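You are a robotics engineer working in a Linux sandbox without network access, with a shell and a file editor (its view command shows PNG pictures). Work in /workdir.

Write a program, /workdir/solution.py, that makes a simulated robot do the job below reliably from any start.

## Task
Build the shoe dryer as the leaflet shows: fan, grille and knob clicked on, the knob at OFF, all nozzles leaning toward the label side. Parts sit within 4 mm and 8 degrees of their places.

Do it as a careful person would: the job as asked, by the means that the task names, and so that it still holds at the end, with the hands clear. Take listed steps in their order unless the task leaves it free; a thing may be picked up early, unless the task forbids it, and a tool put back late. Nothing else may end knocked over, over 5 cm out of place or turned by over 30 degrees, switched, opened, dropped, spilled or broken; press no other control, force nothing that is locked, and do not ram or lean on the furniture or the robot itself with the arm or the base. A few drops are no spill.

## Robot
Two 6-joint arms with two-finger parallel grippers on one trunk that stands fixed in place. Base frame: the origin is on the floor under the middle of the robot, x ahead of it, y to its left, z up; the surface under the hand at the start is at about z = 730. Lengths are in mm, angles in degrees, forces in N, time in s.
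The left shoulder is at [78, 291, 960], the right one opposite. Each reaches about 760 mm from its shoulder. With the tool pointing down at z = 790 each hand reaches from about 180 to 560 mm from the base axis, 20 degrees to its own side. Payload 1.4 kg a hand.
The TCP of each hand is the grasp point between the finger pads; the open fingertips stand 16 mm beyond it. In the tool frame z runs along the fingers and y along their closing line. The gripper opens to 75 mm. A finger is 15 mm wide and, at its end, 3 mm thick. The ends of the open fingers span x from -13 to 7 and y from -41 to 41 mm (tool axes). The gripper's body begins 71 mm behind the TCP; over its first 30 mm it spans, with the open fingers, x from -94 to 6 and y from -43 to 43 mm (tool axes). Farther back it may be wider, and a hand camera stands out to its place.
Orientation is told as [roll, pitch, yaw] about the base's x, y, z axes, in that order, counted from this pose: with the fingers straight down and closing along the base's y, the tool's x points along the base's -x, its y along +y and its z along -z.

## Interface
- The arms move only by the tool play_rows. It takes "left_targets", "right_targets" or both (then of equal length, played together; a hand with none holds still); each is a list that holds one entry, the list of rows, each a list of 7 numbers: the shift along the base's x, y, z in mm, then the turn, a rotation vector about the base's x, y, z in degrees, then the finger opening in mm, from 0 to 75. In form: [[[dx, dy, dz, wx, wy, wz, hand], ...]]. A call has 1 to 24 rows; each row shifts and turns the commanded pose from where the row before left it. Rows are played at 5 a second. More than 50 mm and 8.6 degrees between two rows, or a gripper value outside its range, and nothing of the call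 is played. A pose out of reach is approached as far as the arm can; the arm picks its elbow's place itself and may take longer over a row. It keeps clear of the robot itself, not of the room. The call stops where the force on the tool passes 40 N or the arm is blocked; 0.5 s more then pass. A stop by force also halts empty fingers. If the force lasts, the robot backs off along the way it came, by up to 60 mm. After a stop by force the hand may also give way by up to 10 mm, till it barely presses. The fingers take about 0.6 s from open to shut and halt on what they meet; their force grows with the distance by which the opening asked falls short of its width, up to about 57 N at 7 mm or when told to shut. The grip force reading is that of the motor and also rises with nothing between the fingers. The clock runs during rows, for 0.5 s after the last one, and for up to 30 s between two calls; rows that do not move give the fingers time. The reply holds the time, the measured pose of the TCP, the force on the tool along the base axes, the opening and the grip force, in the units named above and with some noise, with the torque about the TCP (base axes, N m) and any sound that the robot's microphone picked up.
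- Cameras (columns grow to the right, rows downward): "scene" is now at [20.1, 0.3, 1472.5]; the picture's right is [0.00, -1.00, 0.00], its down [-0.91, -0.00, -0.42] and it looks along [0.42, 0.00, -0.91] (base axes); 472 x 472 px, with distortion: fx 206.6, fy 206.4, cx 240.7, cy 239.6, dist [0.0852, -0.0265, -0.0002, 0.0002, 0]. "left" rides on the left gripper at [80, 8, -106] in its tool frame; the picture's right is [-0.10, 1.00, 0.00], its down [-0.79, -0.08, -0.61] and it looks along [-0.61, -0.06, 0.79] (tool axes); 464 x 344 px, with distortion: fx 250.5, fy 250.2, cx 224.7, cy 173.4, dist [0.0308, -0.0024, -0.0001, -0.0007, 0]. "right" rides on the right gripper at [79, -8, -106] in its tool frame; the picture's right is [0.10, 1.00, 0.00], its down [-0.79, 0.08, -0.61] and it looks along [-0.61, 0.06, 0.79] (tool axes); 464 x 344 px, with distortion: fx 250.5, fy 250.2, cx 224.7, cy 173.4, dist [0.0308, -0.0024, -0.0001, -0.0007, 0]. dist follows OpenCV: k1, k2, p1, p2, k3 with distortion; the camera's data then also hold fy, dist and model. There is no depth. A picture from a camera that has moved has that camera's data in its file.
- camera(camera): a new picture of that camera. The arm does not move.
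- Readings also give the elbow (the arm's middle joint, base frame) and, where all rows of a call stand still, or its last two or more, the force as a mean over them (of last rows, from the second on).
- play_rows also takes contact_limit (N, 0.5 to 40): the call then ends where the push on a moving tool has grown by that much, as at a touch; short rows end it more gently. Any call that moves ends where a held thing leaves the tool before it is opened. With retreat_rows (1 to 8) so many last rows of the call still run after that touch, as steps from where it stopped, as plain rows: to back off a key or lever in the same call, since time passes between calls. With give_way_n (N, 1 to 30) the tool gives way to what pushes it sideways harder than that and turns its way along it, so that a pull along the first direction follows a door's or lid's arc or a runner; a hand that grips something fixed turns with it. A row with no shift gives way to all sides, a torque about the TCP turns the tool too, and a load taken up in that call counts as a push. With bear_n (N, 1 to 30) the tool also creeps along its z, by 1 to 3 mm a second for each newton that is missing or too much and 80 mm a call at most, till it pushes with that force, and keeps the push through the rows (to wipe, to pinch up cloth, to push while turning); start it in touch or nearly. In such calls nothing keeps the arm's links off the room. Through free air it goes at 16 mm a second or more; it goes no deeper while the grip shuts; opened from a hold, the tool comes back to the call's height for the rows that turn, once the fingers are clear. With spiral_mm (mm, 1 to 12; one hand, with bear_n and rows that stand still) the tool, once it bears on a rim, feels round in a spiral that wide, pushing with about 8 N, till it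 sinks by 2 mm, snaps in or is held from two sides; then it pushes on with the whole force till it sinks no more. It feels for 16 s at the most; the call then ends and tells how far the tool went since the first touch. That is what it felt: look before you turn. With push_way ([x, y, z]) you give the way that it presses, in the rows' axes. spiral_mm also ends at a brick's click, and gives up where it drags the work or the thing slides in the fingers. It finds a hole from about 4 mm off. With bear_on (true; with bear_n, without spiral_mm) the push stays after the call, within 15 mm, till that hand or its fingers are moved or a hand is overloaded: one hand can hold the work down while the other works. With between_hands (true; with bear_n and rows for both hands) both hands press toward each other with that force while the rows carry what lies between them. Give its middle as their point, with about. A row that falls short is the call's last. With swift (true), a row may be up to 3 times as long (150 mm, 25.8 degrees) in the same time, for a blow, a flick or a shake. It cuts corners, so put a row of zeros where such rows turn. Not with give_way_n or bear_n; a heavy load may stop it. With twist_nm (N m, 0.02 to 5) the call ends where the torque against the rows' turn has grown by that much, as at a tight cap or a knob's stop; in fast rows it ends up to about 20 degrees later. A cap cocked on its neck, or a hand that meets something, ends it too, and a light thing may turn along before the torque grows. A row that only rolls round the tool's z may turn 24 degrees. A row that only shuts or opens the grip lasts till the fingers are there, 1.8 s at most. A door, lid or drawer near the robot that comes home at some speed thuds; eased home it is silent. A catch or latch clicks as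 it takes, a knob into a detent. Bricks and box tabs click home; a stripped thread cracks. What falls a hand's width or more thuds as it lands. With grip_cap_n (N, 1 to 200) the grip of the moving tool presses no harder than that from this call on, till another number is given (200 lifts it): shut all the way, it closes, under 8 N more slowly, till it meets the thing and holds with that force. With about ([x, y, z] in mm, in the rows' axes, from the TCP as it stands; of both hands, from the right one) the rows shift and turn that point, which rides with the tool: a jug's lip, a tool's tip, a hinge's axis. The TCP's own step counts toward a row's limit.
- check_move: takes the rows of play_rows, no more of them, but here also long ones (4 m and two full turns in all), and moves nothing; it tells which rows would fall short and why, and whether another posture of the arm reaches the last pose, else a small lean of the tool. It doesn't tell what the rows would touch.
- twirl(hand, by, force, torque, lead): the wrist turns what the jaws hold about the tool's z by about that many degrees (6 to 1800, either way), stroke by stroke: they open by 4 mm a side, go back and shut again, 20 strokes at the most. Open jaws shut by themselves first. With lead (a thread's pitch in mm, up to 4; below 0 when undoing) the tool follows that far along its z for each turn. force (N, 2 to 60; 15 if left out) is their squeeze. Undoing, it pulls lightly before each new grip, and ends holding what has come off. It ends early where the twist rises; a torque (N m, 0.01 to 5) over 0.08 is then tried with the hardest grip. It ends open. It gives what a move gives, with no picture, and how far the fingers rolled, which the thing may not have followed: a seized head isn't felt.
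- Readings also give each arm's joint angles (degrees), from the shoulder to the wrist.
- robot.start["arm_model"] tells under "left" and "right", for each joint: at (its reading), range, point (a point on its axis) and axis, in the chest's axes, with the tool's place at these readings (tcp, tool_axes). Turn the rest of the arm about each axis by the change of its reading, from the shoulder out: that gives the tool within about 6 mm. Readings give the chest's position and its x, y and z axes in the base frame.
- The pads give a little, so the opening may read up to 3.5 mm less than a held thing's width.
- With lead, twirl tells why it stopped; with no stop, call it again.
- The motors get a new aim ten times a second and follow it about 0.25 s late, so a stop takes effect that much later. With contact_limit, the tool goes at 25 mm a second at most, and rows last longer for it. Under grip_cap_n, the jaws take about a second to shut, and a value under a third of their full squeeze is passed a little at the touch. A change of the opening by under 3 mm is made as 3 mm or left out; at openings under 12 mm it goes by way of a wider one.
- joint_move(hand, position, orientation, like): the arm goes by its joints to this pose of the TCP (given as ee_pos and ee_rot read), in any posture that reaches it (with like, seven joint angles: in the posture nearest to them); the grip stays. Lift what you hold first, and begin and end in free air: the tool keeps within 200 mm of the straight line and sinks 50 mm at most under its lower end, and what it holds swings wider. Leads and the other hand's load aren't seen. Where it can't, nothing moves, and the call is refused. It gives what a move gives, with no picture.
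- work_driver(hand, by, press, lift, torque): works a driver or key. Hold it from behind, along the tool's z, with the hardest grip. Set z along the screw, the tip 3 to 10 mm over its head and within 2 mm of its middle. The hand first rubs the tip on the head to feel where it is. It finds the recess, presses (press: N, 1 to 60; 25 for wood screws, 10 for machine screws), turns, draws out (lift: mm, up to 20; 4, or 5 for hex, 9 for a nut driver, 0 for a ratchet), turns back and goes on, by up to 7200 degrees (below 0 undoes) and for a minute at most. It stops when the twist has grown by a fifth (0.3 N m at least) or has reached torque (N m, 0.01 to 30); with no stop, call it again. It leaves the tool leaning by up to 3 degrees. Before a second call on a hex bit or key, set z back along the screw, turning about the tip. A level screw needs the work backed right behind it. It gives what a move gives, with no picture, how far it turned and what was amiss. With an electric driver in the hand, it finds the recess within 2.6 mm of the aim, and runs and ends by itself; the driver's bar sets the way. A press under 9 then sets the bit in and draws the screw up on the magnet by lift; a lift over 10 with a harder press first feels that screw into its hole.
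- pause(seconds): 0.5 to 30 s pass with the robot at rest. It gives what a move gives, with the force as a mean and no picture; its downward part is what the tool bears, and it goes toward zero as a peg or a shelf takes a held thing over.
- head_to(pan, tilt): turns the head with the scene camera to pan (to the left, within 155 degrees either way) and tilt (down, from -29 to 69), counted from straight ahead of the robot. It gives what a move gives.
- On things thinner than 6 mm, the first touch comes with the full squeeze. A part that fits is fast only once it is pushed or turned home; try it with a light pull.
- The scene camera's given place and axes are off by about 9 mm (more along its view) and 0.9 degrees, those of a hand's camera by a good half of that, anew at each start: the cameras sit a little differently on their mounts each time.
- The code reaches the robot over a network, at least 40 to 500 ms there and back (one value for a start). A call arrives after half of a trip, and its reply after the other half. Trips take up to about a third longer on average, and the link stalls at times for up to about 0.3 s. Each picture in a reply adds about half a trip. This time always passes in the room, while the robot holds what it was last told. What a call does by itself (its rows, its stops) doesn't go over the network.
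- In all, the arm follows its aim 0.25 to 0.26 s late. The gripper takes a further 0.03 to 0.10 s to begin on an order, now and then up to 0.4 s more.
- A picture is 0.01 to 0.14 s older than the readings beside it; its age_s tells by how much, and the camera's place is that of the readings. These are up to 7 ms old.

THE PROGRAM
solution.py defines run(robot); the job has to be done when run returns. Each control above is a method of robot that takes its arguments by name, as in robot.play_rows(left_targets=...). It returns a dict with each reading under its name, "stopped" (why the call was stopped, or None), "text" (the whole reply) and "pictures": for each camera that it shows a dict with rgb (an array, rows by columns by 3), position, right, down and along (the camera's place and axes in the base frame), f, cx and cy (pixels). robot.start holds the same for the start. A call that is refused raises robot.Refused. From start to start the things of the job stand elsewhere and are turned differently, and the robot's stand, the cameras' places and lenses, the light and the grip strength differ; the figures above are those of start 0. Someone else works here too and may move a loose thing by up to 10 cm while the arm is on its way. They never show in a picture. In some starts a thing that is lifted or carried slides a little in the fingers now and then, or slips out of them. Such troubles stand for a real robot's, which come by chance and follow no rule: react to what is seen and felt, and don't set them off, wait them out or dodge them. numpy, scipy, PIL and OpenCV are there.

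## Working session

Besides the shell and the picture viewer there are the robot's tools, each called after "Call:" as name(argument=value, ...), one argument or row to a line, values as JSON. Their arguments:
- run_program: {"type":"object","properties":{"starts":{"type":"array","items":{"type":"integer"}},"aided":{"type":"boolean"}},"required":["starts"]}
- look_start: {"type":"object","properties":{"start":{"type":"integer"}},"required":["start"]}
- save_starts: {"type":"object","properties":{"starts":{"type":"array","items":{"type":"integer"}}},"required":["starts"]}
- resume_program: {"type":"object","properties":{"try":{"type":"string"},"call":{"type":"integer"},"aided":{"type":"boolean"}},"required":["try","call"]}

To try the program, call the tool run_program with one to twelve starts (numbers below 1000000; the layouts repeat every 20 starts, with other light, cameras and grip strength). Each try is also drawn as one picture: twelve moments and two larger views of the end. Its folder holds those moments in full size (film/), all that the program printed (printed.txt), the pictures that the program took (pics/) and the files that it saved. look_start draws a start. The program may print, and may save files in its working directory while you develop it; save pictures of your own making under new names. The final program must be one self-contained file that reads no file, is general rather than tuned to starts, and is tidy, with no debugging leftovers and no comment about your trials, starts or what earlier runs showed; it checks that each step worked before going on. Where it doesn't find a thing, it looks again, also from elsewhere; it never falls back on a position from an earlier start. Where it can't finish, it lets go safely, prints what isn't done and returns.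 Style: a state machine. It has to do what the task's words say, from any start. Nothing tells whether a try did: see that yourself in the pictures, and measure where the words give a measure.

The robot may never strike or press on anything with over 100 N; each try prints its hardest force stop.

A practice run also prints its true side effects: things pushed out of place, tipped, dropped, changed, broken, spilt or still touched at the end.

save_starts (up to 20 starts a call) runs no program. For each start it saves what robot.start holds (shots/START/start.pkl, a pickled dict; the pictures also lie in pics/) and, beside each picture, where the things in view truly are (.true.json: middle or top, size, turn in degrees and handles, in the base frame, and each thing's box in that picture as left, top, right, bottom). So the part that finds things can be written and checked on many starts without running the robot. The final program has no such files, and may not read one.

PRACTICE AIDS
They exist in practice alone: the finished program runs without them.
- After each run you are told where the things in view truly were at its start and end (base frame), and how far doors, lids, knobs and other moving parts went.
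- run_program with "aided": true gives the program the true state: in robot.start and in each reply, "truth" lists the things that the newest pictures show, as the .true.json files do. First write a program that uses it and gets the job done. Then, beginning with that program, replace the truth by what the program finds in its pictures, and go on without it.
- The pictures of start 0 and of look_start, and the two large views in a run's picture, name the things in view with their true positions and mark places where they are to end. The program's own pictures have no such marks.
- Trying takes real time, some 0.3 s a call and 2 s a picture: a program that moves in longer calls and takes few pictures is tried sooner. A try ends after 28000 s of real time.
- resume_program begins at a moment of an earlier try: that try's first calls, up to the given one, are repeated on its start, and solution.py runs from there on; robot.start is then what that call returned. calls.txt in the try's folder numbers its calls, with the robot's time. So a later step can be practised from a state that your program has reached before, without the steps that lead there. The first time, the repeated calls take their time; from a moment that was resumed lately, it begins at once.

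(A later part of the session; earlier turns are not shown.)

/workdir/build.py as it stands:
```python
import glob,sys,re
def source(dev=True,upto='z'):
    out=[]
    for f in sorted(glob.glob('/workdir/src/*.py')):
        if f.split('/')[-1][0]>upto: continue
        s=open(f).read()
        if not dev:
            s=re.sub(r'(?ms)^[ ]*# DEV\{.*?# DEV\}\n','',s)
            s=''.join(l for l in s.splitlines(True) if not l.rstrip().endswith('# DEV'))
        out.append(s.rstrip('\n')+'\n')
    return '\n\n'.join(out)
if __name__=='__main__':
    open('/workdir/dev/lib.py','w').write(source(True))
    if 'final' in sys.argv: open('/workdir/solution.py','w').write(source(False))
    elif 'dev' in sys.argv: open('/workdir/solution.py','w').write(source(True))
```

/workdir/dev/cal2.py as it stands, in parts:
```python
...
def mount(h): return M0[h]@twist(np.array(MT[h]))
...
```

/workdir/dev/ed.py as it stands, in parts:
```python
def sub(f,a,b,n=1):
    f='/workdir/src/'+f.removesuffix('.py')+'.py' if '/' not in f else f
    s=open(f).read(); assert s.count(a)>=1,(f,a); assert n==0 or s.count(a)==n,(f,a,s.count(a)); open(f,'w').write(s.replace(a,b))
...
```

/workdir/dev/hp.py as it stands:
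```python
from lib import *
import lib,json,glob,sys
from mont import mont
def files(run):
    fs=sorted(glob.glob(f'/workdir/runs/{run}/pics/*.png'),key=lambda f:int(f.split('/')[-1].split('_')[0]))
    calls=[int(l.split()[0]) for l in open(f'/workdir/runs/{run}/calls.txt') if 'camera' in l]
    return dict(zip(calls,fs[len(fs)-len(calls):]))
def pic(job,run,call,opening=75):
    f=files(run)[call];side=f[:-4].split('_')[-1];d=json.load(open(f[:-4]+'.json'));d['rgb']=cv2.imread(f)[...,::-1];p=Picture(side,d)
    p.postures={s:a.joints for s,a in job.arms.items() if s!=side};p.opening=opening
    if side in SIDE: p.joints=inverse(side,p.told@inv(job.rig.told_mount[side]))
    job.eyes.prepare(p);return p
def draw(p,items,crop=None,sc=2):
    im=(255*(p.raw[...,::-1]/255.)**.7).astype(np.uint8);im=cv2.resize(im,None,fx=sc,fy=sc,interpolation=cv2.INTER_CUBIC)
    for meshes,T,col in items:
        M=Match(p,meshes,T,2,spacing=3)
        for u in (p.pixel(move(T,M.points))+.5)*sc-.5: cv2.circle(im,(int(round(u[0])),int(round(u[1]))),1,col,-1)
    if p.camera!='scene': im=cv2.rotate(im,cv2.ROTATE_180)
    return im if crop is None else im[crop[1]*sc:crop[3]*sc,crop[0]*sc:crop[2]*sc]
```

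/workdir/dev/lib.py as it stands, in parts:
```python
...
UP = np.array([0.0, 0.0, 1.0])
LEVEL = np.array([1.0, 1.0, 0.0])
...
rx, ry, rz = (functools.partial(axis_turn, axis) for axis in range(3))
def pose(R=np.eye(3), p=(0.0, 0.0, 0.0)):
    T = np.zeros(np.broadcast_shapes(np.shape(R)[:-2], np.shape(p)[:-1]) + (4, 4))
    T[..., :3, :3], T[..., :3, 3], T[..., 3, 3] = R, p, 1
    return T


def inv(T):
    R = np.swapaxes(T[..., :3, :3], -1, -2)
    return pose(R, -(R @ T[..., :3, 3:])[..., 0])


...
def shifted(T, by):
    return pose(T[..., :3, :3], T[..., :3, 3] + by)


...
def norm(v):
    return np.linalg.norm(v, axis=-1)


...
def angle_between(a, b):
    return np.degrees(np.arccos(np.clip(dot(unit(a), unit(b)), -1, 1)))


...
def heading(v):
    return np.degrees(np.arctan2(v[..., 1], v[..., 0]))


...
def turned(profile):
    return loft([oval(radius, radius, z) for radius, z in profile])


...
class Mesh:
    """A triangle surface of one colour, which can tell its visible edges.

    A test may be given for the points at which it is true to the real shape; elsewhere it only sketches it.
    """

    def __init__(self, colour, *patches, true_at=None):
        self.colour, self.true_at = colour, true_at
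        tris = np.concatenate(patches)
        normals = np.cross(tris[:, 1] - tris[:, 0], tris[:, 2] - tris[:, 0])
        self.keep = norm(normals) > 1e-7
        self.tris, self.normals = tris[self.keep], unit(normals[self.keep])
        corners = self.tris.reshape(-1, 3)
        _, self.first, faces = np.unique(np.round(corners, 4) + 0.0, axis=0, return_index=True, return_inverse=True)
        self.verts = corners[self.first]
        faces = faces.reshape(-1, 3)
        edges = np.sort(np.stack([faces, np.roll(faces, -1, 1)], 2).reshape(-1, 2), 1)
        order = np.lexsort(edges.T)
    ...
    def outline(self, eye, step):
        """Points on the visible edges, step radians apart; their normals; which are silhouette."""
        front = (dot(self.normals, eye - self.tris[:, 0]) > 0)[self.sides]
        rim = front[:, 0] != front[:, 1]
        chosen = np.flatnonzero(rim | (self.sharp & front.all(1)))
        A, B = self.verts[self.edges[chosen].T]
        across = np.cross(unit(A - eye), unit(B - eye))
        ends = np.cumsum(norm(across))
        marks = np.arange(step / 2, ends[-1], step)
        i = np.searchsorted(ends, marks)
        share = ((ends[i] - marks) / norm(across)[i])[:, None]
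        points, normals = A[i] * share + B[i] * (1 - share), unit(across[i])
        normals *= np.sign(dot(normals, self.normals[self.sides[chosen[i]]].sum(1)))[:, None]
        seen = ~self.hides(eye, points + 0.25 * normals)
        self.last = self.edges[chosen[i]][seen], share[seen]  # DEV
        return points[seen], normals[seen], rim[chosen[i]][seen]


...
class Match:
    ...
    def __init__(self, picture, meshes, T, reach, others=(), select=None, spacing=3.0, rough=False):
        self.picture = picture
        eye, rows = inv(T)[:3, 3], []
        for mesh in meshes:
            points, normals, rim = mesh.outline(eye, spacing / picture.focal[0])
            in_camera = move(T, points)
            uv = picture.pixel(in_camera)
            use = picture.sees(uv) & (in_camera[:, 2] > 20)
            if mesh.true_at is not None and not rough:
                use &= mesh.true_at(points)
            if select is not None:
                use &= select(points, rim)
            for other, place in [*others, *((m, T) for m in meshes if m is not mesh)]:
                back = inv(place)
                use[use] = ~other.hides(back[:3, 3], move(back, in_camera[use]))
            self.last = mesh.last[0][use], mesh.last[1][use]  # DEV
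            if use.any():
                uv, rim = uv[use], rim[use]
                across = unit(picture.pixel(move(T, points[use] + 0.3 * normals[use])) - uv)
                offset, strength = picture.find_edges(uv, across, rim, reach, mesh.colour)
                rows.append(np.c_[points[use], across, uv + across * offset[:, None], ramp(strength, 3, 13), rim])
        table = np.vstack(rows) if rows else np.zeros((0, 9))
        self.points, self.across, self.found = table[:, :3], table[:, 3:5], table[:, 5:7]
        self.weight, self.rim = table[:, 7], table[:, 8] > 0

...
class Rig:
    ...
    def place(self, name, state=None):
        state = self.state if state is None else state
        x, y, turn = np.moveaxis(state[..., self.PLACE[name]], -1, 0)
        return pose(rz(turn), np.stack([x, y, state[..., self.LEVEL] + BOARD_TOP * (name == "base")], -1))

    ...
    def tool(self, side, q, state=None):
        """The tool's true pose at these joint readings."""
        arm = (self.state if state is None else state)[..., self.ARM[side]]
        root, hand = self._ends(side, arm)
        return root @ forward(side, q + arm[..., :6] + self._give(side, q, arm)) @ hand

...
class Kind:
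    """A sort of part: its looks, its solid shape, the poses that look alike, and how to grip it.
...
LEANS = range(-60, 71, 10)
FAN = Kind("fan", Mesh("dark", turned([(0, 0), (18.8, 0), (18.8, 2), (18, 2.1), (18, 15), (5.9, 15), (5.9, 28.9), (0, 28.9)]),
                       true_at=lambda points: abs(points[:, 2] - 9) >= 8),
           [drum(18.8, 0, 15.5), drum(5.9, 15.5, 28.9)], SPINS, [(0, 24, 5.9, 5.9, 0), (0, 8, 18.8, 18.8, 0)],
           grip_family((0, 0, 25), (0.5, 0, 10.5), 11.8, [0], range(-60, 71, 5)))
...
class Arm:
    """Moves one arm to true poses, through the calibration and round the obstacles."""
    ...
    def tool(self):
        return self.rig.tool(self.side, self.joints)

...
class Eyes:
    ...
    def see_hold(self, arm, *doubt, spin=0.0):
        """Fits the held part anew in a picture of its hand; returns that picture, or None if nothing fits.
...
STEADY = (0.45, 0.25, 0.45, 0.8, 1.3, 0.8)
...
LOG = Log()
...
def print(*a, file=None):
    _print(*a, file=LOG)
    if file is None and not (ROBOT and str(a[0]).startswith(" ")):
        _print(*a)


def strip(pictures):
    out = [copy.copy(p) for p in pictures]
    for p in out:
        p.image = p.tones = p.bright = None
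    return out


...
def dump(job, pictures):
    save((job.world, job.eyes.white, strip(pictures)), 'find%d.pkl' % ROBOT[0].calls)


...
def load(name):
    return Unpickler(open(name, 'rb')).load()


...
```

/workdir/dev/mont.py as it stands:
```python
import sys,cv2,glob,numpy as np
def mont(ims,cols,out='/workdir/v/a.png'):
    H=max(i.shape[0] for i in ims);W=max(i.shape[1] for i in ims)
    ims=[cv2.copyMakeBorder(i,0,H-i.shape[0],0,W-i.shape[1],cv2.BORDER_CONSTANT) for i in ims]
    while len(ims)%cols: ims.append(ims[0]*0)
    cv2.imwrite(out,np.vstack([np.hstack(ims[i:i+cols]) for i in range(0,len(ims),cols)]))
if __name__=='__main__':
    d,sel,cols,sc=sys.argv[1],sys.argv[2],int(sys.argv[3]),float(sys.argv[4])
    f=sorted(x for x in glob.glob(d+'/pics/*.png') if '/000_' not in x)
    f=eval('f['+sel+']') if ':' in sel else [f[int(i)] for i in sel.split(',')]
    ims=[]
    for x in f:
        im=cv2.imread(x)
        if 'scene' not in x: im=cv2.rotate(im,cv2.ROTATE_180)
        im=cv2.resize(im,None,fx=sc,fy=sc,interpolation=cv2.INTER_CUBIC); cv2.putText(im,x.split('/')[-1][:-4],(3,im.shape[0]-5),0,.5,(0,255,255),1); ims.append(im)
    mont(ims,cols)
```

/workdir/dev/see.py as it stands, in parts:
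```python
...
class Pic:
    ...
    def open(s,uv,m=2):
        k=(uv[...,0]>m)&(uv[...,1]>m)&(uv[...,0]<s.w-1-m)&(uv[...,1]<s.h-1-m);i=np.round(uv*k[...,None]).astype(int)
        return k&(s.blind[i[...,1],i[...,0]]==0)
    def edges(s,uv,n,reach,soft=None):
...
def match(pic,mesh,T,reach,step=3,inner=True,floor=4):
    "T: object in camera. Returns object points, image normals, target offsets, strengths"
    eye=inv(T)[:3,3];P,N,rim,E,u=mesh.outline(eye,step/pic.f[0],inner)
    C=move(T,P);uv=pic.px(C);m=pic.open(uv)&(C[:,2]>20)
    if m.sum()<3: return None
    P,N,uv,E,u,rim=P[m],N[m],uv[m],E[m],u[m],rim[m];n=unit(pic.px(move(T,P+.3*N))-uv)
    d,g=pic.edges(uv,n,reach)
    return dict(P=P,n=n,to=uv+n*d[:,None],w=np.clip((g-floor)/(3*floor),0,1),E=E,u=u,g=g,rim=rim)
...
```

View /workdir/v/a.png

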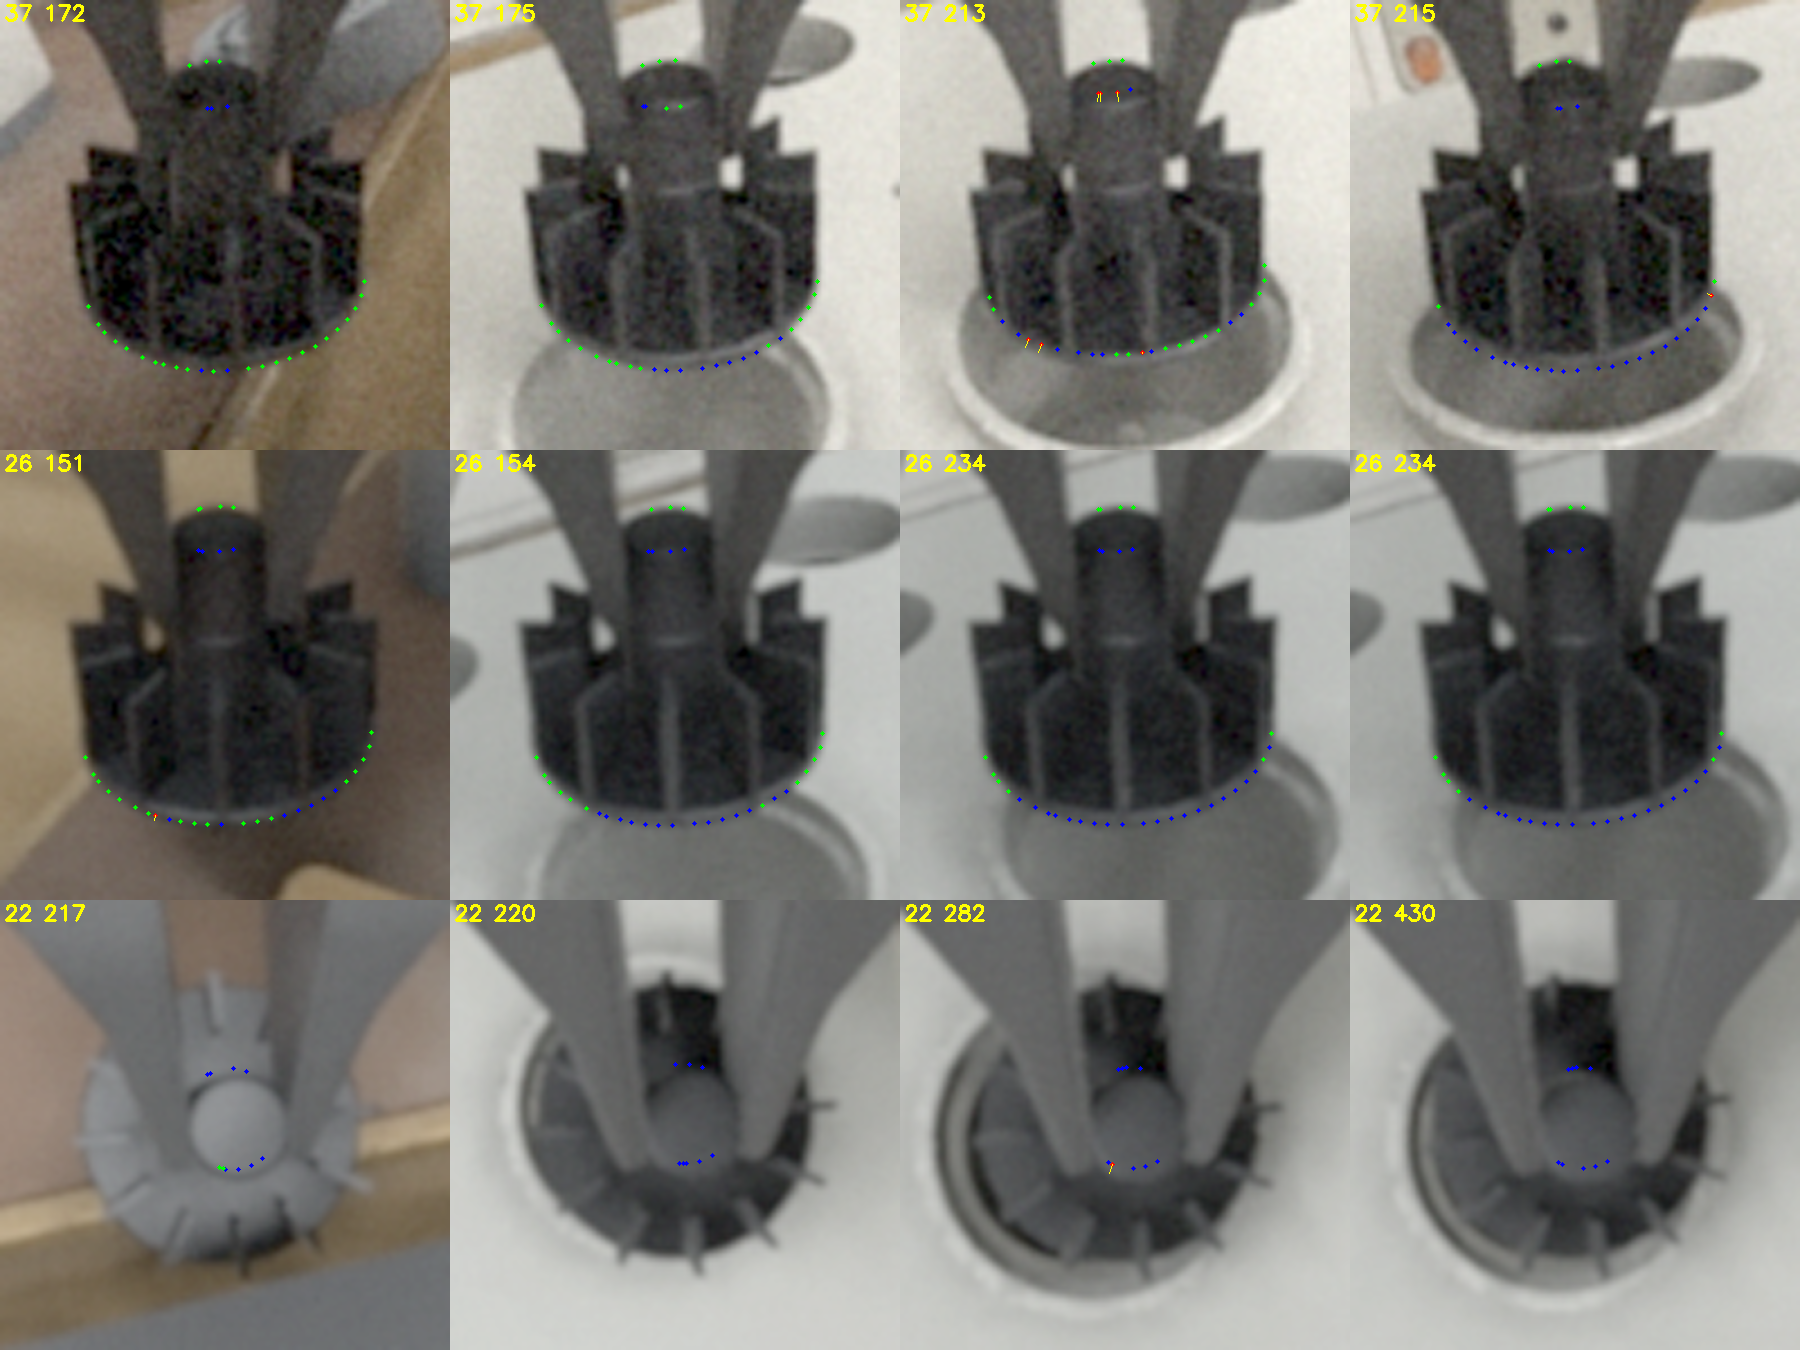

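```bash
cd /workdir/dev && grep -n "true_at\|rough" ../src/*.py | cut -c1-170; ls ../runs | tail -40 | tr '\n' ' '; cat ed.py | head -30
```

```text
../src/b_mesh.py:52:    def __init__(self, colour, *patches, true_at=None):
../src/b_mesh.py:53:        self.colour, self.true_at = colour, true_at
../src/d_vision.py:48:        """Where the rays through pixels meet the level plane at height z."""
../src/d_vision.py:135:    A rough match also uses the edges that a mesh only sketches.
../src/d_vision.py:138:    def __init__(self, picture, meshes, T, reach, others=(), select=None, spacing=3.0, rough=False):
../src/d_vision.py:146:            if mesh.true_at is not None and not rough:
../src/d_vision.py:147:                use &= mesh.true_at(points)
../src/e_rig.py:42:        """Sets a fixture's x, y and heading anew, with the doubt of a rough search."""
../src/e_rig.py:85:    def aim(self, side, T, rough=False):
../src/e_rig.py:90:        return q if rough else q - self._give(side, q - self._give(side, q, arm), arm)
../src/e_rig.py:94:        q = self.aim(side, T, rough=True)
../src/f_parts.py:184:    mesh = Mesh("orange", solid(rings), true_at=lambda points: (norm(points[:, None] - ribs) > 4.2).all(1))
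../src/f_parts.py:191:                       true_at=lambda points: abs(points[:, 2] - 9) >= 8),
../src/g_world.py:73:        centres, radii = self.rig.links(side, self.rig.aim(side, tools, rough=True))
../src/h_arm.py:16:    """Moves one arm to true poses, through the calibration and round the obstacles."""
../src/h_arm.py:50:        """Goes through true tool poses in rows of at most pace mm, then rests for some rows."""
../src/h_arm.py:145:    """Lowers a point of the tool along the upright line through its goal, and pushes there.
../src/i_eyes.py:66:        fit = Fit(views, kind.meshes, T, spread_in_room(T, kind.centre, 6, 6, 4, 10, 10, 12), rough=True)
../src/i_eyes.py:70:            flat = Fit(views, kind.meshes, rest, spread_in_room(rest, kind.centre, 3, 3, 0.8, 0.5, 0.5, 6), (3, 2, 2), rough=True)
../src/i_eyes.py:86:        rough = scant(picture, kind.meshes, back @ part.T)
../src/i_eyes.py:87:        fit = Fit(views, kind.meshes, part.T, doubt, rough=rough)
../src/i_eyes.py:90:            fit = max(fit, Fit(views, kind.meshes, start, 3 * doubt, prior=part.T, rough=rough), key=lambda fit: fit.quality)
../src/i_eyes.py:111:        fit_from = functools.partial(Fit, views, kind.meshes, rough=scant(masked, kind.meshes, back @ hold.T))
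../src/i_eyes.py:243:        """Goes through the survey's pictures once more, now that the estimates are close."""
../src/j_plan.py:101:    def _test(self, place, through):
../src/j_plan.py:103:        ranked = np.where(self.tested[place], np.inf, self.costs[place] + through)
../src/j_plan.py:156:                through = np.minimum(holding, cost) + self.grip_costs
../src/j_plan.py:157:                through[arm, grip] = -100
../src/j_plan.py:158:                self._test(place, through)
../src/l_job.py:91:        rough = Search(self.eyes, [*self.pictures, self.overview()])
../src/l_job.py:99:            targets += list(rough.spots(colour, 55, count + min(count, 2)))
028_start31 029_start31 030_start31 031_start11 032_start11 033_start11 034_start11 035_start11 036_start11 037_start10 037_start18 038_start1 038_start12 038_start18 038_start4 039_start17 039_start19 039_start6 039_start9 040_start4 040_start9 041_start20 041_start21 041_start22 041_start23 041_start25 041_start27 042_start22 042_start23 042_start28 042_start30 042_start33 042_start36 043_start28 044_start22 044_start26 044_start30 044_start31 044_start33 044_start37 def sub(f,a,b,n=1):
    f='/workdir/src/'+f.removesuffix('.py')+'.py' if '/' not in f else f
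    s=open(f).read(); assert s.count(a)>=1,(f,a); assert n==0 or s.count(a)==n,(f,a,s.count(a)); open(f,'w').write(s.replace(a,b))
def between(f,a,b,new):
    f='/workdir/src/'+f.removesuffix('.py')+'.py' if '/' not in f else f
    s=open(f).read(); i=s.index(a); j=s.index(b,i+len(a)) if b else len(s); open(f,'w').write(s[:i]+new+s[j:])
```

```bash
cd /workdir/dev && cat > t72.py <<'E'
from hp import *
import pickle,os,re
class L:
    def write(s,t):
        if t.strip(): s.t=getattr(s,'t','')+t+' '
lib.LOG=L();lib.show=lambda *a:None
J=Arm.joints
if not os.path.exists('fanholds.pkl'):
    items=[]
    for run in sorted(os.listdir('/workdir/runs')):
        if run<'039': continue
        st=[(int(l.split()[0]),l.split()[1]) for l in open(f'/workdir/runs/{run}/log.txt') if re.match(r'\d+ [A-Z]+ ',l)]
        for (n,s),(m,_) in zip(st,st[1:]):
            if s!='INSERT' or n>900: continue
            try: job=lib.load(f'/workdir/runs/{run}/state{n}.pkl')
            except Exception as e: continue
            arm=job.busy_arm
            if arm is None or arm.held is None or arm.held.part.kind is not FAN: continue
            cs=[]
            for c in sorted(files(run)):
                if n<=c<m and arm.side in files(run)[c]:
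                    p=pic(job,run,c,arm.width);z=(p.T@inv(job.rig.mount[arm.side])@arm.held.T)[2,3]-job.rig.place('base')[2,3]-29.5
                    if c==n or z>40.5: cs.append(c)
            items.append((run,n,cs[:4]))
    pickle.dump(items,open('fanholds.pkl','wb'));print(len(items));sys.exit()
for run,n,cs in pickle.load(open('fanholds.pkl','rb'))[int(sys.argv[1])::2]:
    Arm.joints=J
    job=lib.load(f'/workdir/runs/{run}/state{n}.pkl');arm=job.busy_arm;hold=arm.held;H=hold.T;ps=[pic(job,run,c,arm.width) for c in cs];out=[]
    R=(ps[-1].T@inv(job.rig.mount[arm.side]))[:3,:3];H0=H
    view=angle_between(inv(inv(job.rig.mount[arm.side])@H)[:3,3],UP)
    for i,p in enumerate(ps):
        Arm.joints=property(lambda s,q=p.joints:q);job.eyes.shoot=lambda s:p
        hold.T=hold.first=H;lib.LOG.t='';r=job.eyes.see_hold(arm,*(STEADY if i else (1.2,.4,1.2,2.5,3,2.5)))
        m=re.search(r'\((-?\d+), (\d+)\)',lib.LOG.t)
        d=R@(hold.T-H)[:3,3]
        out.append(f"{m[1]}/{m[2]} {'NONE' if r is None else d.round(1)}")
        if i==0: H=hold.T
        elif i==1:
            T=hold.T;down=-arm.tool[2,:3]*(1,0,1);errs=[]
            for s,rot in ((0,4),(3,0),(5.5,2)):
                hold.T=hold.first=shifted(pose(ry(rot),(0,0,9))@pose(p=(0,0,-9))@T,-s*down);job.eyes.see_hold(arm,*STEADY);errs.append(round(float(norm((R@(hold.T-T)[:3,3])*LEVEL)),1))
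            out.append(f'syn{errs}')
    print(run[:3]+run[9:],n,round(view),' '.join(out))
E
cat > b72.sh <<'E'
(OMP_NUM_THREADS=1 python3 t72.py 0 > /tmp/o0.txt &  OMP_NUM_THREADS=1 python3 t72.py 1 > /tmp/o1.txt; wait); cat /tmp/o0.txt /tmp/o1.txt | sort | tr -s ' '
E
time python3 t72.py; time sh b72.sh
```

```text
20
04120 169 45 15/28 [-0. 0.1 0.1] 15/28 [ 0.2 -0.1 0. ] syn[1.5, 0.4, 0.5]
04121 149 45 9/29 [ 0.1 -0.1 -0.1] 11/29 [-0. -0.1 0. ] syn[1.6, 0.4, 0.5]
04123 148 49 22/30 [ 0. -0. -0.] 19/31 [-0. -0.1 -0. ] syn[1.5, 0.5, 0.5]
04125 206 51 22/28 [-0. -0. 0.] 14/27 [-0. 0.1 0.2] syn[1.7, 0.2, 0.9]
04127 158 51 13/30 [-0.1 0. 0. ] 12/31 [-0.2 -0. -0.1] syn[1.8, 0.2, 0.7] -7/30 NONE
04223 152 49 23/30 [ 0.1 -0.2 0. ] 17/30 [-0. 0. 0.1] syn[1.5, 0.2, 0.9]
04228 214 51 23/28 [0. 0.1 0. ] 22/28 [ 0. -0.1 0.1] syn[1.6, 0.3, 1.1]
04230 206 49 9/28 [0.5 0.3 0. ] 8/29 [ 0.1 -0.1 0.6] syn[1.6, 0.1, 0.8]
04233 160 54 20/29 [-0.1 0.1 -0.1] 13/27 [-0. 0. -0.5] syn[1.7, 0.1, 0.8] 7/27 [-0. 0. -0.5]
04236 161 51 18/29 [0.2 0. 1.2] 20/30 [-0.2 -0.1 -0.9] syn[1.7, 0.4, 1.2]
04422 217 4 11/38 [ 0. 0. -0.3] 20/46 [-0.4 0.1 -0.7] syn[0.2, 0.3, 0.4] 11/45 [-0.4 0.2 -0.3] 9/46 [-2.5 -1.5 3.5]
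04422 505 49 27/31 [ 0.4 0.5 -0.4] 16/31 [ 0.1 -0. -0.1] syn[1.6, 0.3, 0.6]
04426 151 53 15/30 [0. 0. 0.] 6/30 [-0.1 -0.1 -0.1] syn[1.6, 0.3, 0.6] -2/30 NONE
04426 305 51 18/28 [ 0.2 0.3 -0.1] 4/28 [-0. 0. 0.2] syn[1.6, 0.3, 0.9]
04430 160 50 16/30 [ 0.3 -0.2 -0.2] 11/29 [ 0.1 -0.1 -0. ] syn[1.6, 0.1, 0.7]
04431 144 51 15/29 [0.1 0.1 0. ] 20/28 [-0.1 0. 0.1] syn[1.7, 0.2, 1.1]
04433 206 50 19/28 [ 0.2 -0.2 -0.1] 20/28 [ 0.1 -0.3 0.2] syn[1.5, 0.1, 0.3]
04437 172 51 22/29 [ 0.1 0.1 -0. ] 13/29 [ 0.2 -0. 0.1] syn[1.7, 0.2, 0.9] -1/29 [ 1.2 -0.9 -1.5] -3/29 NONE
04437 274 45 17/29 [ 0.1 -0.4 -0.2] 7/29 [-0.1 -0.1 0. ] syn[0.7, 0.2, 0.8] -5/28 NONE
04437 383 47 23/26 [ 0.3 0.1 -0. ] 21/28 [0.1 0.1 0.2] syn[1.5, 0.2, 0.7]
real	0m4.847s
user	0m5.228s
sys	0m0.310s

real	0m43.001s
user	1m14.779s
sys	0m0.259s
```

```bash
cd /workdir/dev && cp -r ../src /tmp/src_044 && cat > /tmp/e1.py <<'E'
from ed import *
sub('b_mesh','''    A test may be given for the points at which it is true to the real shape; elsewhere it only sketches it.
    """

    def __init__(self, colour, *patches, true_at=None):
        self.colour, self.true_at = colour, true_at
''','''    A test may be given for the points at which it is true to the real shape; elsewhere it only sketches it.
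    Where the sketch would hide true edges, a slimmer core stands in for it.
    """

    def __init__(self, colour, *patches, true_at=None, core=None):
        self.colour, self.true_at, self.core = colour, true_at, core or self
''')
sub('d_vision','points, normals, rim = mesh.outline(eye, spacing / picture.focal[0])','points, normals, rim = (mesh if rough else mesh.core).outline(eye, spacing / picture.focal[0])')
sub('d_vision','''            self.last = mesh.last[0][use], mesh.last[1][use]  # DEV
''','')
sub('b_mesh','''        self.last = self.edges[chosen[i]][seen], share[seen]  # DEV
''','')
sub('f_parts','''FAN = Kind("fan", Mesh("dark", turned([(0, 0), (18.8, 0), (18.8, 2), (18, 2.1), (18, 15), (5.9, 15), (5.9, 28.9), (0, 28.9)]),
                       true_at=lambda points: abs(points[:, 2] - 9) >= 8),
''','''FAN_CORE, FAN_BLADES = (turned([(0, 0), (18.8, 0), (18.8, 2), (18, 2.1), (radius, 15), (5.9, 15), (5.9, 28.9), (0, 28.9)]) for radius in (11, 18))
FAN = Kind("fan", Mesh("dark", FAN_BLADES, true_at=lambda points: abs(points[:, 2] - 9.5) > 7.45, core=Mesh("dark", FAN_CORE)),
''')
E
PYTHONPATH=. python3 /tmp/e1.py && cd .. && python3 build.py && cd dev && sh b72.sh
```

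```text
04120 169 45 27/54 [-0.3 0.3 1.2] 20/54 [-0.1 0.1 -0.1] syn[1.5, 0.2, 1.0]
04121 149 45 15/53 [ 0.2 -0.3 -0.2] 12/56 [-0.2 0.1 0.8] syn[1.7, 0.6, 1.1]
04123 148 49 31/57 [-0.5 0.3 0.9] 25/57 [-0.1 0.1 -0. ] syn[1.5, 0.1, 0.7]
04125 206 51 31/50 [-0.5 0.6 1. ] 25/51 [-0.1 0.1 -0.1] syn[1.6, 0.2, 0.9]
04127 158 51 28/57 [-0.8 0.7 1.1] 18/57 [-0.5 0.1 0. ] syn[1.4, 0.3, 0.8] 7/57 [-0.3 -0. -0. ]
04223 152 49 32/57 [-0.4 0.4 0.7] 26/57 [-0.1 0.1 -0. ] syn[1.6, 0.2, 0.8]
04228 214 51 33/54 [-0.5 -0.2 0.6] 29/54 [-0.1 -0.2 -0. ] syn[1.6, 0.3, 0.8]
04230 206 49 13/52 [0.9 0. 0.6] 14/52 [-0. -0. -0.1] syn[1.5, 0.1, 0.8]
04233 160 54 36/49 [-0.7 0.5 0.1] 21/49 [-0.1 0.1 -0.1] syn[1.6, 0.2, 0.9] 17/49 [-0.1 0.1 -0.1]
04236 161 51 34/51 [-0.8 0.7 1.2] 26/51 [-0.2 0. -0.1] syn[1.5, 0.2, 0.7]
04422 217 4 10/34 [ 0.2 -0. 0.2] 14/42 [ 0. -0.1 0.8] syn[0.4, 0.4, 0.4] 4/42 [-0. -0.2 0.4] 2/42 NONE
04422 505 49 26/57 [ 0.2 0.3 -0.2] 14/58 [-0.1 -0.2 0.6] syn[1.5, 0.4, 0.9]
04426 151 53 26/56 [-0.2 0.1 0.1] 17/57 [-0.1 0. -0.1] syn[1.8, 0.2, 1.0] 12/57 [-0.2 -0. -0. ]
04426 305 51 29/53 [-0.3 -0.3 0.7] 14/53 [-0.1 -0. 0.1] syn[1.5, 0.1, 0.8]
04430 160 50 17/53 [ 0.1 -0.2 0.8] 9/53 [-0.2 0. -0.1] syn[1.6, 0.3, 0.9]
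04431 144 51 29/53 [-0.3 -0.3 0.4] 28/53 [-0.2 -0.1 0.1] syn[1.7, 0.3, 0.9]
04433 206 50 33/49 [ 0.7 -0.7 0.1] 22/49 [-0.2 0.1 0. ] syn[1.6, 0.2, 0.8]
04437 172 51 28/52 [0.1 0.3 0. ] 20/52 [-0.3 0.1 0.6] syn[1.4, 0.3, 0.9] 16/52 [-0.3 0.3 0.6] 14/52 [-0.2 0. 0.4]
04437 274 45 26/52 [ 0.1 -0.6 0.1] 9/53 [-0. 0.3 -0.5] syn[1.7, 0.2, 0.9] 11/53 [0.1 0. 0.2]
04437 383 47 29/52 [0.2 0.2 0.3] 20/52 [-0.1 -0.1 0.4] syn[1.6, 0.4, 1.1]
```

```bash
cd /workdir/dev && cat > t73.py <<'E'
from hp import *
import pickle,os,re
for run,n,cs in pickle.load(open('fanholds.pkl','rb')):
    job=lib.load(f'/workdir/runs/{run}/state{n}.pkl');arm=job.busy_arm
    p=pic(job,run,cs[-1],arm.width);tool=p.T@inv(job.rig.mount[arm.side])
    view=rz(heading(tool[:3,:3]@(arm.held.T-job.rig.mount[arm.side])[:3,3]))
    t=open(f'/workdir/runs/{run}/log.txt').read();t=t[t.index(f'\n{n} INSERT')+5:];t=t[:re.search(r'\n\d+ [A-Z]+ ',t).start()]
    out=[]
    for blk in t.split('   try ')[:-1]:
        pass
    parts=t.split('   try ')
    for before,after in zip(parts,parts[1:]):
        m=re.match(r'(\(.*?\)) (\w+) \[(.*?)\]',after);o=np.array(m[3].split(),float)
        stirs=before.count('stir')
        rows=[np.array(x.split(),float) for x in re.findall(r'order \S+ \[.*?\] \[(.*?)\]',before)]
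        inn=[r for r in rows if 3<r[2]<9]
        out.append(f"{m[1]} {m[2]} st{stirs} {(o@view).round(1)} in{(np.mean(inn,0)@view).round(1)[:2] if inn else ''}")
    print(run[:3]+run[9:],arm.side[0],round(heading(view[:,0])),' | '.join(out))
E
python3 t73.py
```

```text
04120 l -31 (0, 0) True st1 [-0.7 -1.  -3.2] in
04121 l -36 (0, 0) True st1 [-0.1  1.2 -2. ] in
04123 l -39 (0, 0) True st0 [-4.1 -1.8 -6. ] in[-0.5 -0.2]
04125 l -48 (0, 0) True st0 [-2.2 -2.2 -5.6] in[ 0.8 -0.2]
04127 l -37 (0, 0) False st2 [-0.   0.4 12. ] in | (1.7, 0) True st0 [-2.7  0.8 -5.9] in[1.2 0.1]
04223 l -39 (0, 0) True st2 [-3.8 -2.  -6.9] in
04228 r 31 (0, 0) True st0 [-4.5  1.7 -8.7] in[1.7 0.2]
04230 l -36 (0, 0) True st0 [-3.2  0.8 -1. ] in[0.2 0.1]
04233 l -34 (0, 0) False st2 [-0.2 -0.8 10.6] in | (1.7, 0) True st0 [-3.2 -2.6 -8. ] in[0.9 0.3]
04236 l -34 (0, 0) True st0 [-4.7 -1.  -5. ] in[0.6 0.1]
04422 l 12 (0, 0) False st0 [-4.   5.5 -6.9] in[ 0.  -0.2] | (1.7, 0) False st1 [-5.5  9.8 -6.4] in[-1.2  2.4] | (-1.7, 0) False st0 [-4.7  8.7 -6.5] in[-1.1  3.7] | (0, 1.6) False st2 [ 0.6  1.5 21.2] in[-1.2  2.6]
04422 r 48 (0, 0) True st0 [ -5.5   2.3 -10. ] in[1.5 0.4]
04426 l -32 (0, 0) False st2 [-1.5 -1.  12.6] in
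04426 r 50 (0, 0) True st0 [-4.1  3.1 -8.3] in[ 1.1 -0.2]
04430 l -35 (0, 0) True st0 [-1.8 -0.8 -3.4] in[1.9 0.3]
04431 r 33 (0, 0) True st1 [-2.2 -1.2 -5.7] in[ 0.9 -0.1]
04433 l -33 (0, 0) True st0 [-3.4 -2.2 -9.7] in[1.5 0.8]
04437 l -33 (0, 0) False st2 [-0.   0.2 11.9] in
04437 l -94 (0, 0) False st2 [ 2.5  1.7 13.2] in
04437 l 27 (0, 0) True st1 [-3.2  1.3 -4.3] in
```

```bash
cd /workdir && sed -n 39,125p runs/044_start22/log.txt | cut -c1-130; grep -n "sound\|click" runs/044_start22/calls.txt | head -5
```

```text
    hold [(4, 39), (12, 38), (14, 36), (17, 38)] [-0.9  0.1  3.8 -0.5 -0.1 -0.1] -0.07
217 CARRY 446.9
   carry [(5.8, [('left', [479.0, 44.0, 770.0], 30), ('left', [479.0, 44.0, 770.0], 30)])]
217 INSERT 446.9
    hold [(19, 47), (19, 46), (20, 46)] [-0.5  0.1  0.8 -0.5  0.1 -0.2] -0.06
    base [(True, 'base', 196, 0.85, 3.95, 1.94)]
    seen 195 0.86 [ 0.1 -0.   0.   0.1  0.2 -0. ]
    shot 001 hover
      creep 16.9 [1.6 2.7 0. ] [-0.3 -0.3  0. ] 0.0 [ 1.3 -1.2 -0.5]
      creep 10.2 [ 0.  -0.2  0. ] [-0.1 -0.4 -0.5] 0.0 [-0.6  0.5  0.4]
      creep 1.6 [-0.7 -0.2  0. ] [-0.1 -0.5 -0.5] 0.0 [-5.   1.1  0.8]
      creep 0.0 [ 1.2 -1.   0. ] [-0.1 -0.7 -0.5] -1.1 [-1.7  0.8  0.8]
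      order 36.5 [0 0 0] [ 0.4  0.  36.7] [ 0.9 -0.3  0.9] 
    seen 221 0.74 [-0.3 -0.2  0.4  0.1  0.1 -0.1]
    shot 002 hover
    servo [ 0.9  0.2 36.3]
      order 36.1 [0 0 0] [ 0.8  0.2 36.3] [ 1.7 -1.4 -0.1] 
      order 36.1 [0 0 0] [-0.5  0.7 34.2] [1. 1. 0.] 
      order 39.1 [0 0 0] [-1.3  0.9 34.3] [ 1.  -1.  -0.9] 
      order 42.1 [0 0 0] [-0.9 -0.3 37.3] [ 0.   0.8 -0.2] 
      order 41.3 [0 0 0] [ 0.3 -0.2 38.3] [-1.  -0.1 -0.4] 
    seen 222 0.74 [-0.9 -1.1  0.5  0.1  0.1 -0.2]
    shot 003 hover
    servo [ 0.8  0.7 38.2]
      order 39.5 [0 0 0] [ 1.3  0.5 38.3] [1.8 0.3 0.2] 
      order 37.7 [0 0 0] [ 0.5  0.1 35.4] [ 1.6 -0.4  0.2] 
      order 37.7 [0 0 0] [-0.5  0.3 34.7] [ 3.5 -0.9  0.5] 
      order 37.7 [0 0 0] [-0.3  0.1 34. ] [-0.7  0.6 -0.3] 
    seen 220 0.74 [-1.  -1.3  0.6  0.1  0.1 -0.2]
    shot 004 hover
    servo [-0.2  0.3 33.9]
      order 33.6 [0 0 0] [ 0.8 -0.  33.9] [ 0.5 -0.1 -0.3] 
      order 29.6 [0 0 0] [ 2.  -0.5 32.1] [ 0.9  0.4 -0.3] 
      order 25.6 [0 0 0] [ 0.4 -0.3 26.5] [-3.7  1.3 -0.7] 
      order 21.6 [0 0 0] [-2.1 -0.3 22.2] [ 0.4 -0.1 -0.3] 
      order 17.6 [0 0 0] [ 0.2 -0.7 19. ] [-2.1  0.6 -0.6] 
      order 16.6 [0 0 0] [-0.  -0.  17.9] [-2.3  1.1  0.9] 
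    seen 227 0.75 [-0.8 -0.9  0.5  0.   0.1 -0.2]
    shot 005 hover
    servo [-0.3 -0.5 18. ]
      order 13.8 [0 0 0] [ 0.3 -1.3 16.1] [-0.9  0.6  0.3] 
      order 10.8 [0 0 0] [-0.  -1.3 13. ] [-0.7 -0.5  0.8] 
      order 7.8 [0 0 0] [-0.2 -1.2 10.2] [-0.1  0.5  1.1] 
      order 4.8 [0 0 0] [ 0.2 -0.7  8. ] [-0.6 -0.6  0.3] 
      order 1.8 [0 0 0] [ 0.3 -0.3  5.8] [-0.9  0.9  1.2] 
      order -1.2 [0 0 0] [ 0.  -0.7  5.7] [-1.5  0.9  2.8] 
      order -4.2 [0 0 0] [-0.1 -1.1  5.5] [-0.6  0.6  2.7] 
      order 5.5 [ 0.  0. -3.] [0.4 0.3 5.5] [-2.5  0.4  1.9] 
      order 5.5 [ 0.  0. -5.] [0.2 0.8 4.3] [-0.2  0.4  4.8] 
      order 4.3 [ 0.  0. -9.] [-0.4  0.4  3.6] [2.2 0.3 9.3] 
      order 3.6 [  0.   0. -13.] [-1.   0.5  2.5] [-1.5  0.8 13.8] 
      order 2.5 [  0.   0. -17.] [-1.   1.   1.9] [-1.3  1.1 17.3] 
      order 1.9 [  0.   0. -21.] [-1.3  1.7  1. ] [-1.7  1.5 20.4] 
      order 1.0 [  0.   0. -25.] [-2.   1.6  0. ] [-2.3  0.2 24.5] 
      order 0.0 [  0.   0. -29.] [-4.4  3.2 -3.6] [-1.9  0.3 28. ] 
      order -3.6 [  0.   0. -33.] [-5.1  4.5 -6.9] [-3.5  1.5 32.7] 
   try (0, 0) False [-5.1  4.5 -6.9] 33.0
      order -6.9 [ -0.   -0.  -26.6] [-4.5  2.  -3.8] [-2.1  1.8 27.9] 
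      order -5.4 [ -0.   -0.  -20.2] [-1.7  0.6  1. ] [-2.4  0.7 20.6] 
      order -3.9 [ -0.   -0.  -13.8] [-1.3  0.2  2. ] [-1.7  1.9 15. ] 
      order -2.4 [-0.  -0.  -7.4] [-0.7 -0.5  3.5] [0.4 0.9 8.9] 
      order -0.9 [-0. -0. -1.] [-0.5 -2.1  5.3] [1.7 0.8 2.3] 
      order 10.3 [0 0 0] [-2.5 -1.4  7.7] [ 5.7 -0.6 -1.4] 
      order 15.3 [0 0 0] [-1.2 -1.2 12.7] [-1.3  0.7 -0.5] 
      order 20.3 [0 0 0] [-0.2 -0.7 17.6] [-0.5 -1.2 -0.5] 
      order 25.3 [0 0 0] [ 0.7 -0.3 22.2] [ 2.9 -0.9 -0.8] 
      order 30.3 [0 0 0] [ 0.8 -0.9 27.7] [ 2.  -0.7 -0.3] 
      order 35.3 [0 0 0] [ 0.3 -0.4 32.9] [ 1.5 -0.7 -0.8] 
      order 40.3 [0 0 0] [-1.1  0.2 37. ] [ 0.2 -0.9 -1. ] 
      order 45.3 [0 0 0] [-1.2  0.5 41.8] [0.8 0.1 0.1] 
      order 50.3 [0 0 0] [ 1.4 -0.5 48.9] [-1.7  0.3 -1. ] 
    hold [(11, 46), (10, 47), (10, 48), (19, 54)] [ 0.   0.1 -0.2 -0.3  0.1 -0.1] 0.08
    base [(True, 'base', 213, 0.77, 0.84, 1.52)]
    seen 214 0.77 [ 0.  -0.1  0.1  0.1  0.1 -0. ]
    shot 006 hover
      creep 7.0 [1.3 1.2 0. ] [ 0.9 -0.7 -0. ] 0.0 [ 2.2 -0.6 -0.4]
      creep 0.6 [-0.7 -1.9  0. ] [-0.   0.2  0. ] -0.0 [-3.8  0.4  0.4]
      order 38.3 [0 0 0] [-0.1 -0.2 40.2] [ 1.8 -0.5  0.3] 
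      order 34.5 [0 0 0] [-0.3 -0.3 37.2] [ 2.  -0.3  0.5] 
    seen 221 0.73 [-1.  -1.3  0.4  0.1 -0.  -0.2]
    shot 007 hover
    servo [ 0.7  0.9 36.9]
      order 33.9 [0 0 0] [ 0.3  0.1 36.6] [-1.8  1.2 -0.3] 
    seen 223 0.73 [-1.3 -1.8  0.1  0.1  0.1 -0.3]
    shot 008 hover
    servo [ 0.6  0.7 36.8]
      order 33.8 [0 0 0] [ 0.6  0.3 35.5] [ 0.5 -0.2  1. ] 
```

```bash
cd /workdir && sed -n 140,255p src/h_arm.py
```

```text
                    return True
        return False


class Plunge:
    """Lowers a point of the tool along the upright line through its goal, and pushes there.

    It keeps track of the command, so that the push can be taken back without a jump. The joints are
    soft, the wrist most of all, so each is wound up by just the torque that a straight push needs.
    """

    STIFFNESS = np.radians([80.0, 80.0, 80.0, 10.0, 10.0, 10.0])

    def __init__(self, arm, goal, point):
        self.arm, self.goal, self.point = arm, goal, point
        self.command, self.trim = read_pose(arm.reply, arm.side), self.offset * LEVEL
        self.ordered, self.load, self.clicked = self.height, 0.0, False

    @property
    def offset(self):
        return move(self.arm.tool, self.point) - move(self.goal, self.point)

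    @property
    def height(self):
        return self.offset[2]

    def _wound(self, offset, force):
        """The command that puts the point at an offset from its goal and pushes there with a force in N."""
        arm = self.arm
        q = arm.rig.aim(arm.side, shifted(self.goal, self.trim + offset))
        places = move(forward(arm.side, q + np.vstack([np.zeros(6), np.eye(6)])), [self.point])[:, 0]
        return forward(arm.side, q + (places[1:] - places[0]) @ force / np.radians(1000) / self.STIFFNESS)

    def _play(self, commands):
        arm, step = self.arm, step_between(self.command, commands[0])
        lead_in = stepped(self.command, np.linspace(0, 1, 3 + int(norm(step / [8, 8, 8, 2, 2, 2])))[:, None] * step)
        poses = np.array([*lead_in, *commands[1:]])
        stopped = arm.play([*step_between(poses[:-1], poses[1:]), np.zeros(6)])
        self.command = read_pose(arm.reply, arm.side) if stopped else poses[-1]
        self.clicked |= any(sound in str(arm.reply.get("heard")) for sound in ("snap", "click"))
        return stopped

    def order(self, height, force=(0, 0, 0)):
        """Commands a height over the goal, and a further force in N; tells why it was cut short, if so."""
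        stopped = self._play([self._wound(height * UP, force)])
        self.ordered, self.load = (self.height, 0.0) if stopped else (height, -force[2])
        print('      order', round(float(height), 1), np.round(force, 1), self.offset.round(1), self.arm.force, self.arm.reply.get("heard") or '', file=LOG)  # DEV
        return stopped

    def shift_goal(self, shift):
        """Moves the goal and leaves the command where it is."""
        self.goal, self.trim, self.ordered = shifted(self.goal, shift), self.trim - shift * LEVEL, self.ordered - shift[2]

    def turn_goal(self, turn):
        """Turns the goal about the upright line."""
        middle = move(self.goal, self.point)
        self.goal = pose(rz(turn), middle) @ pose(p=-middle) @ self.goal

    def steer(self, height):
        """Works the point onto its line while coming down to about a height."""
        for _ in range(5 + int(max(self.height - height, 0) / 4)):
            self.trim -= 0.9 * self.offset * LEVEL
            above = self.height - height
            if self.order(self.ordered - (min(above, 4) if above > 0 else -3 * (above < -2))):
                raise Setback("the part met something")
            if norm(self.offset * LEVEL) < 0.5 and self.height < height + 2 or self.ordered < self.height - 7:
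                return

    def sink(self, expected):
        """Goes straight down till it meets something, which is expected below a height."""
        slow = 0
        while self.height > -6 and self.ordered > self.height - 10:
            before, bearing = self.height, self.arm.force[2]
            stopped = self.order(self.ordered - 3)
            slow = slow + 1 if before - self.height < 1.5 and self.height < expected else 0
            if stopped or slow > 1 or (slow and self.arm.force[2] > bearing + 2):
                return

    def centre(self):
        """Slides the point back onto its line, bearing lightly on the rim that it has met."""
        self.push(1.5)
        rim = self.height
        for _ in range(4):
            if norm(self.offset * LEVEL) > 0.7 and self.height > rim - 1.5:
                self.trim -= 0.8 * self.offset * LEVEL
                self.push(1.5)

    def stir(self, sideways):
        """Circles once on a rim, with a light push down and a given one to the side."""
        rim, ways = self.height, rz(np.arange(0, 361, 30))[..., 0]
        self._play([self._wound(rim * UP + sideways / 3 * way, sideways * way - 3 * UP) for way in ways])
        print('      stir', sideways, self.offset.round(1), self.arm.force, file=LOG)  # DEV

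    def push(self, down, sideways=(0, 0, 0)):
        return self.order(self.height, sideways - down * UP)

    def ease(self):
        """Takes the push back in steps, so that the arm does not spring up."""
        height = self.height
        for load in np.linspace(self.load, 1, int(self.load / 8) + 2)[1:]:
            height = min(self.height, height + 1.5)
            self.order(height, -load * UP)

    def rise(self, height):
        """Draws straight back up to a height; tells whether the part came along under a light pull."""
        self.ordered = self.height
        while self.height < height:
            before = self.height
            stopped = self.order(self.ordered + 5)
            lag = self.ordered - self.height
            if stopped or lag > 24 or (lag > 13 and self.arm.force[2] < -4):
                self.push(1)
                return False
            if self.height > before + 2:
                self.trim -= 0.7 * self.offset * LEVEL
        return True
```

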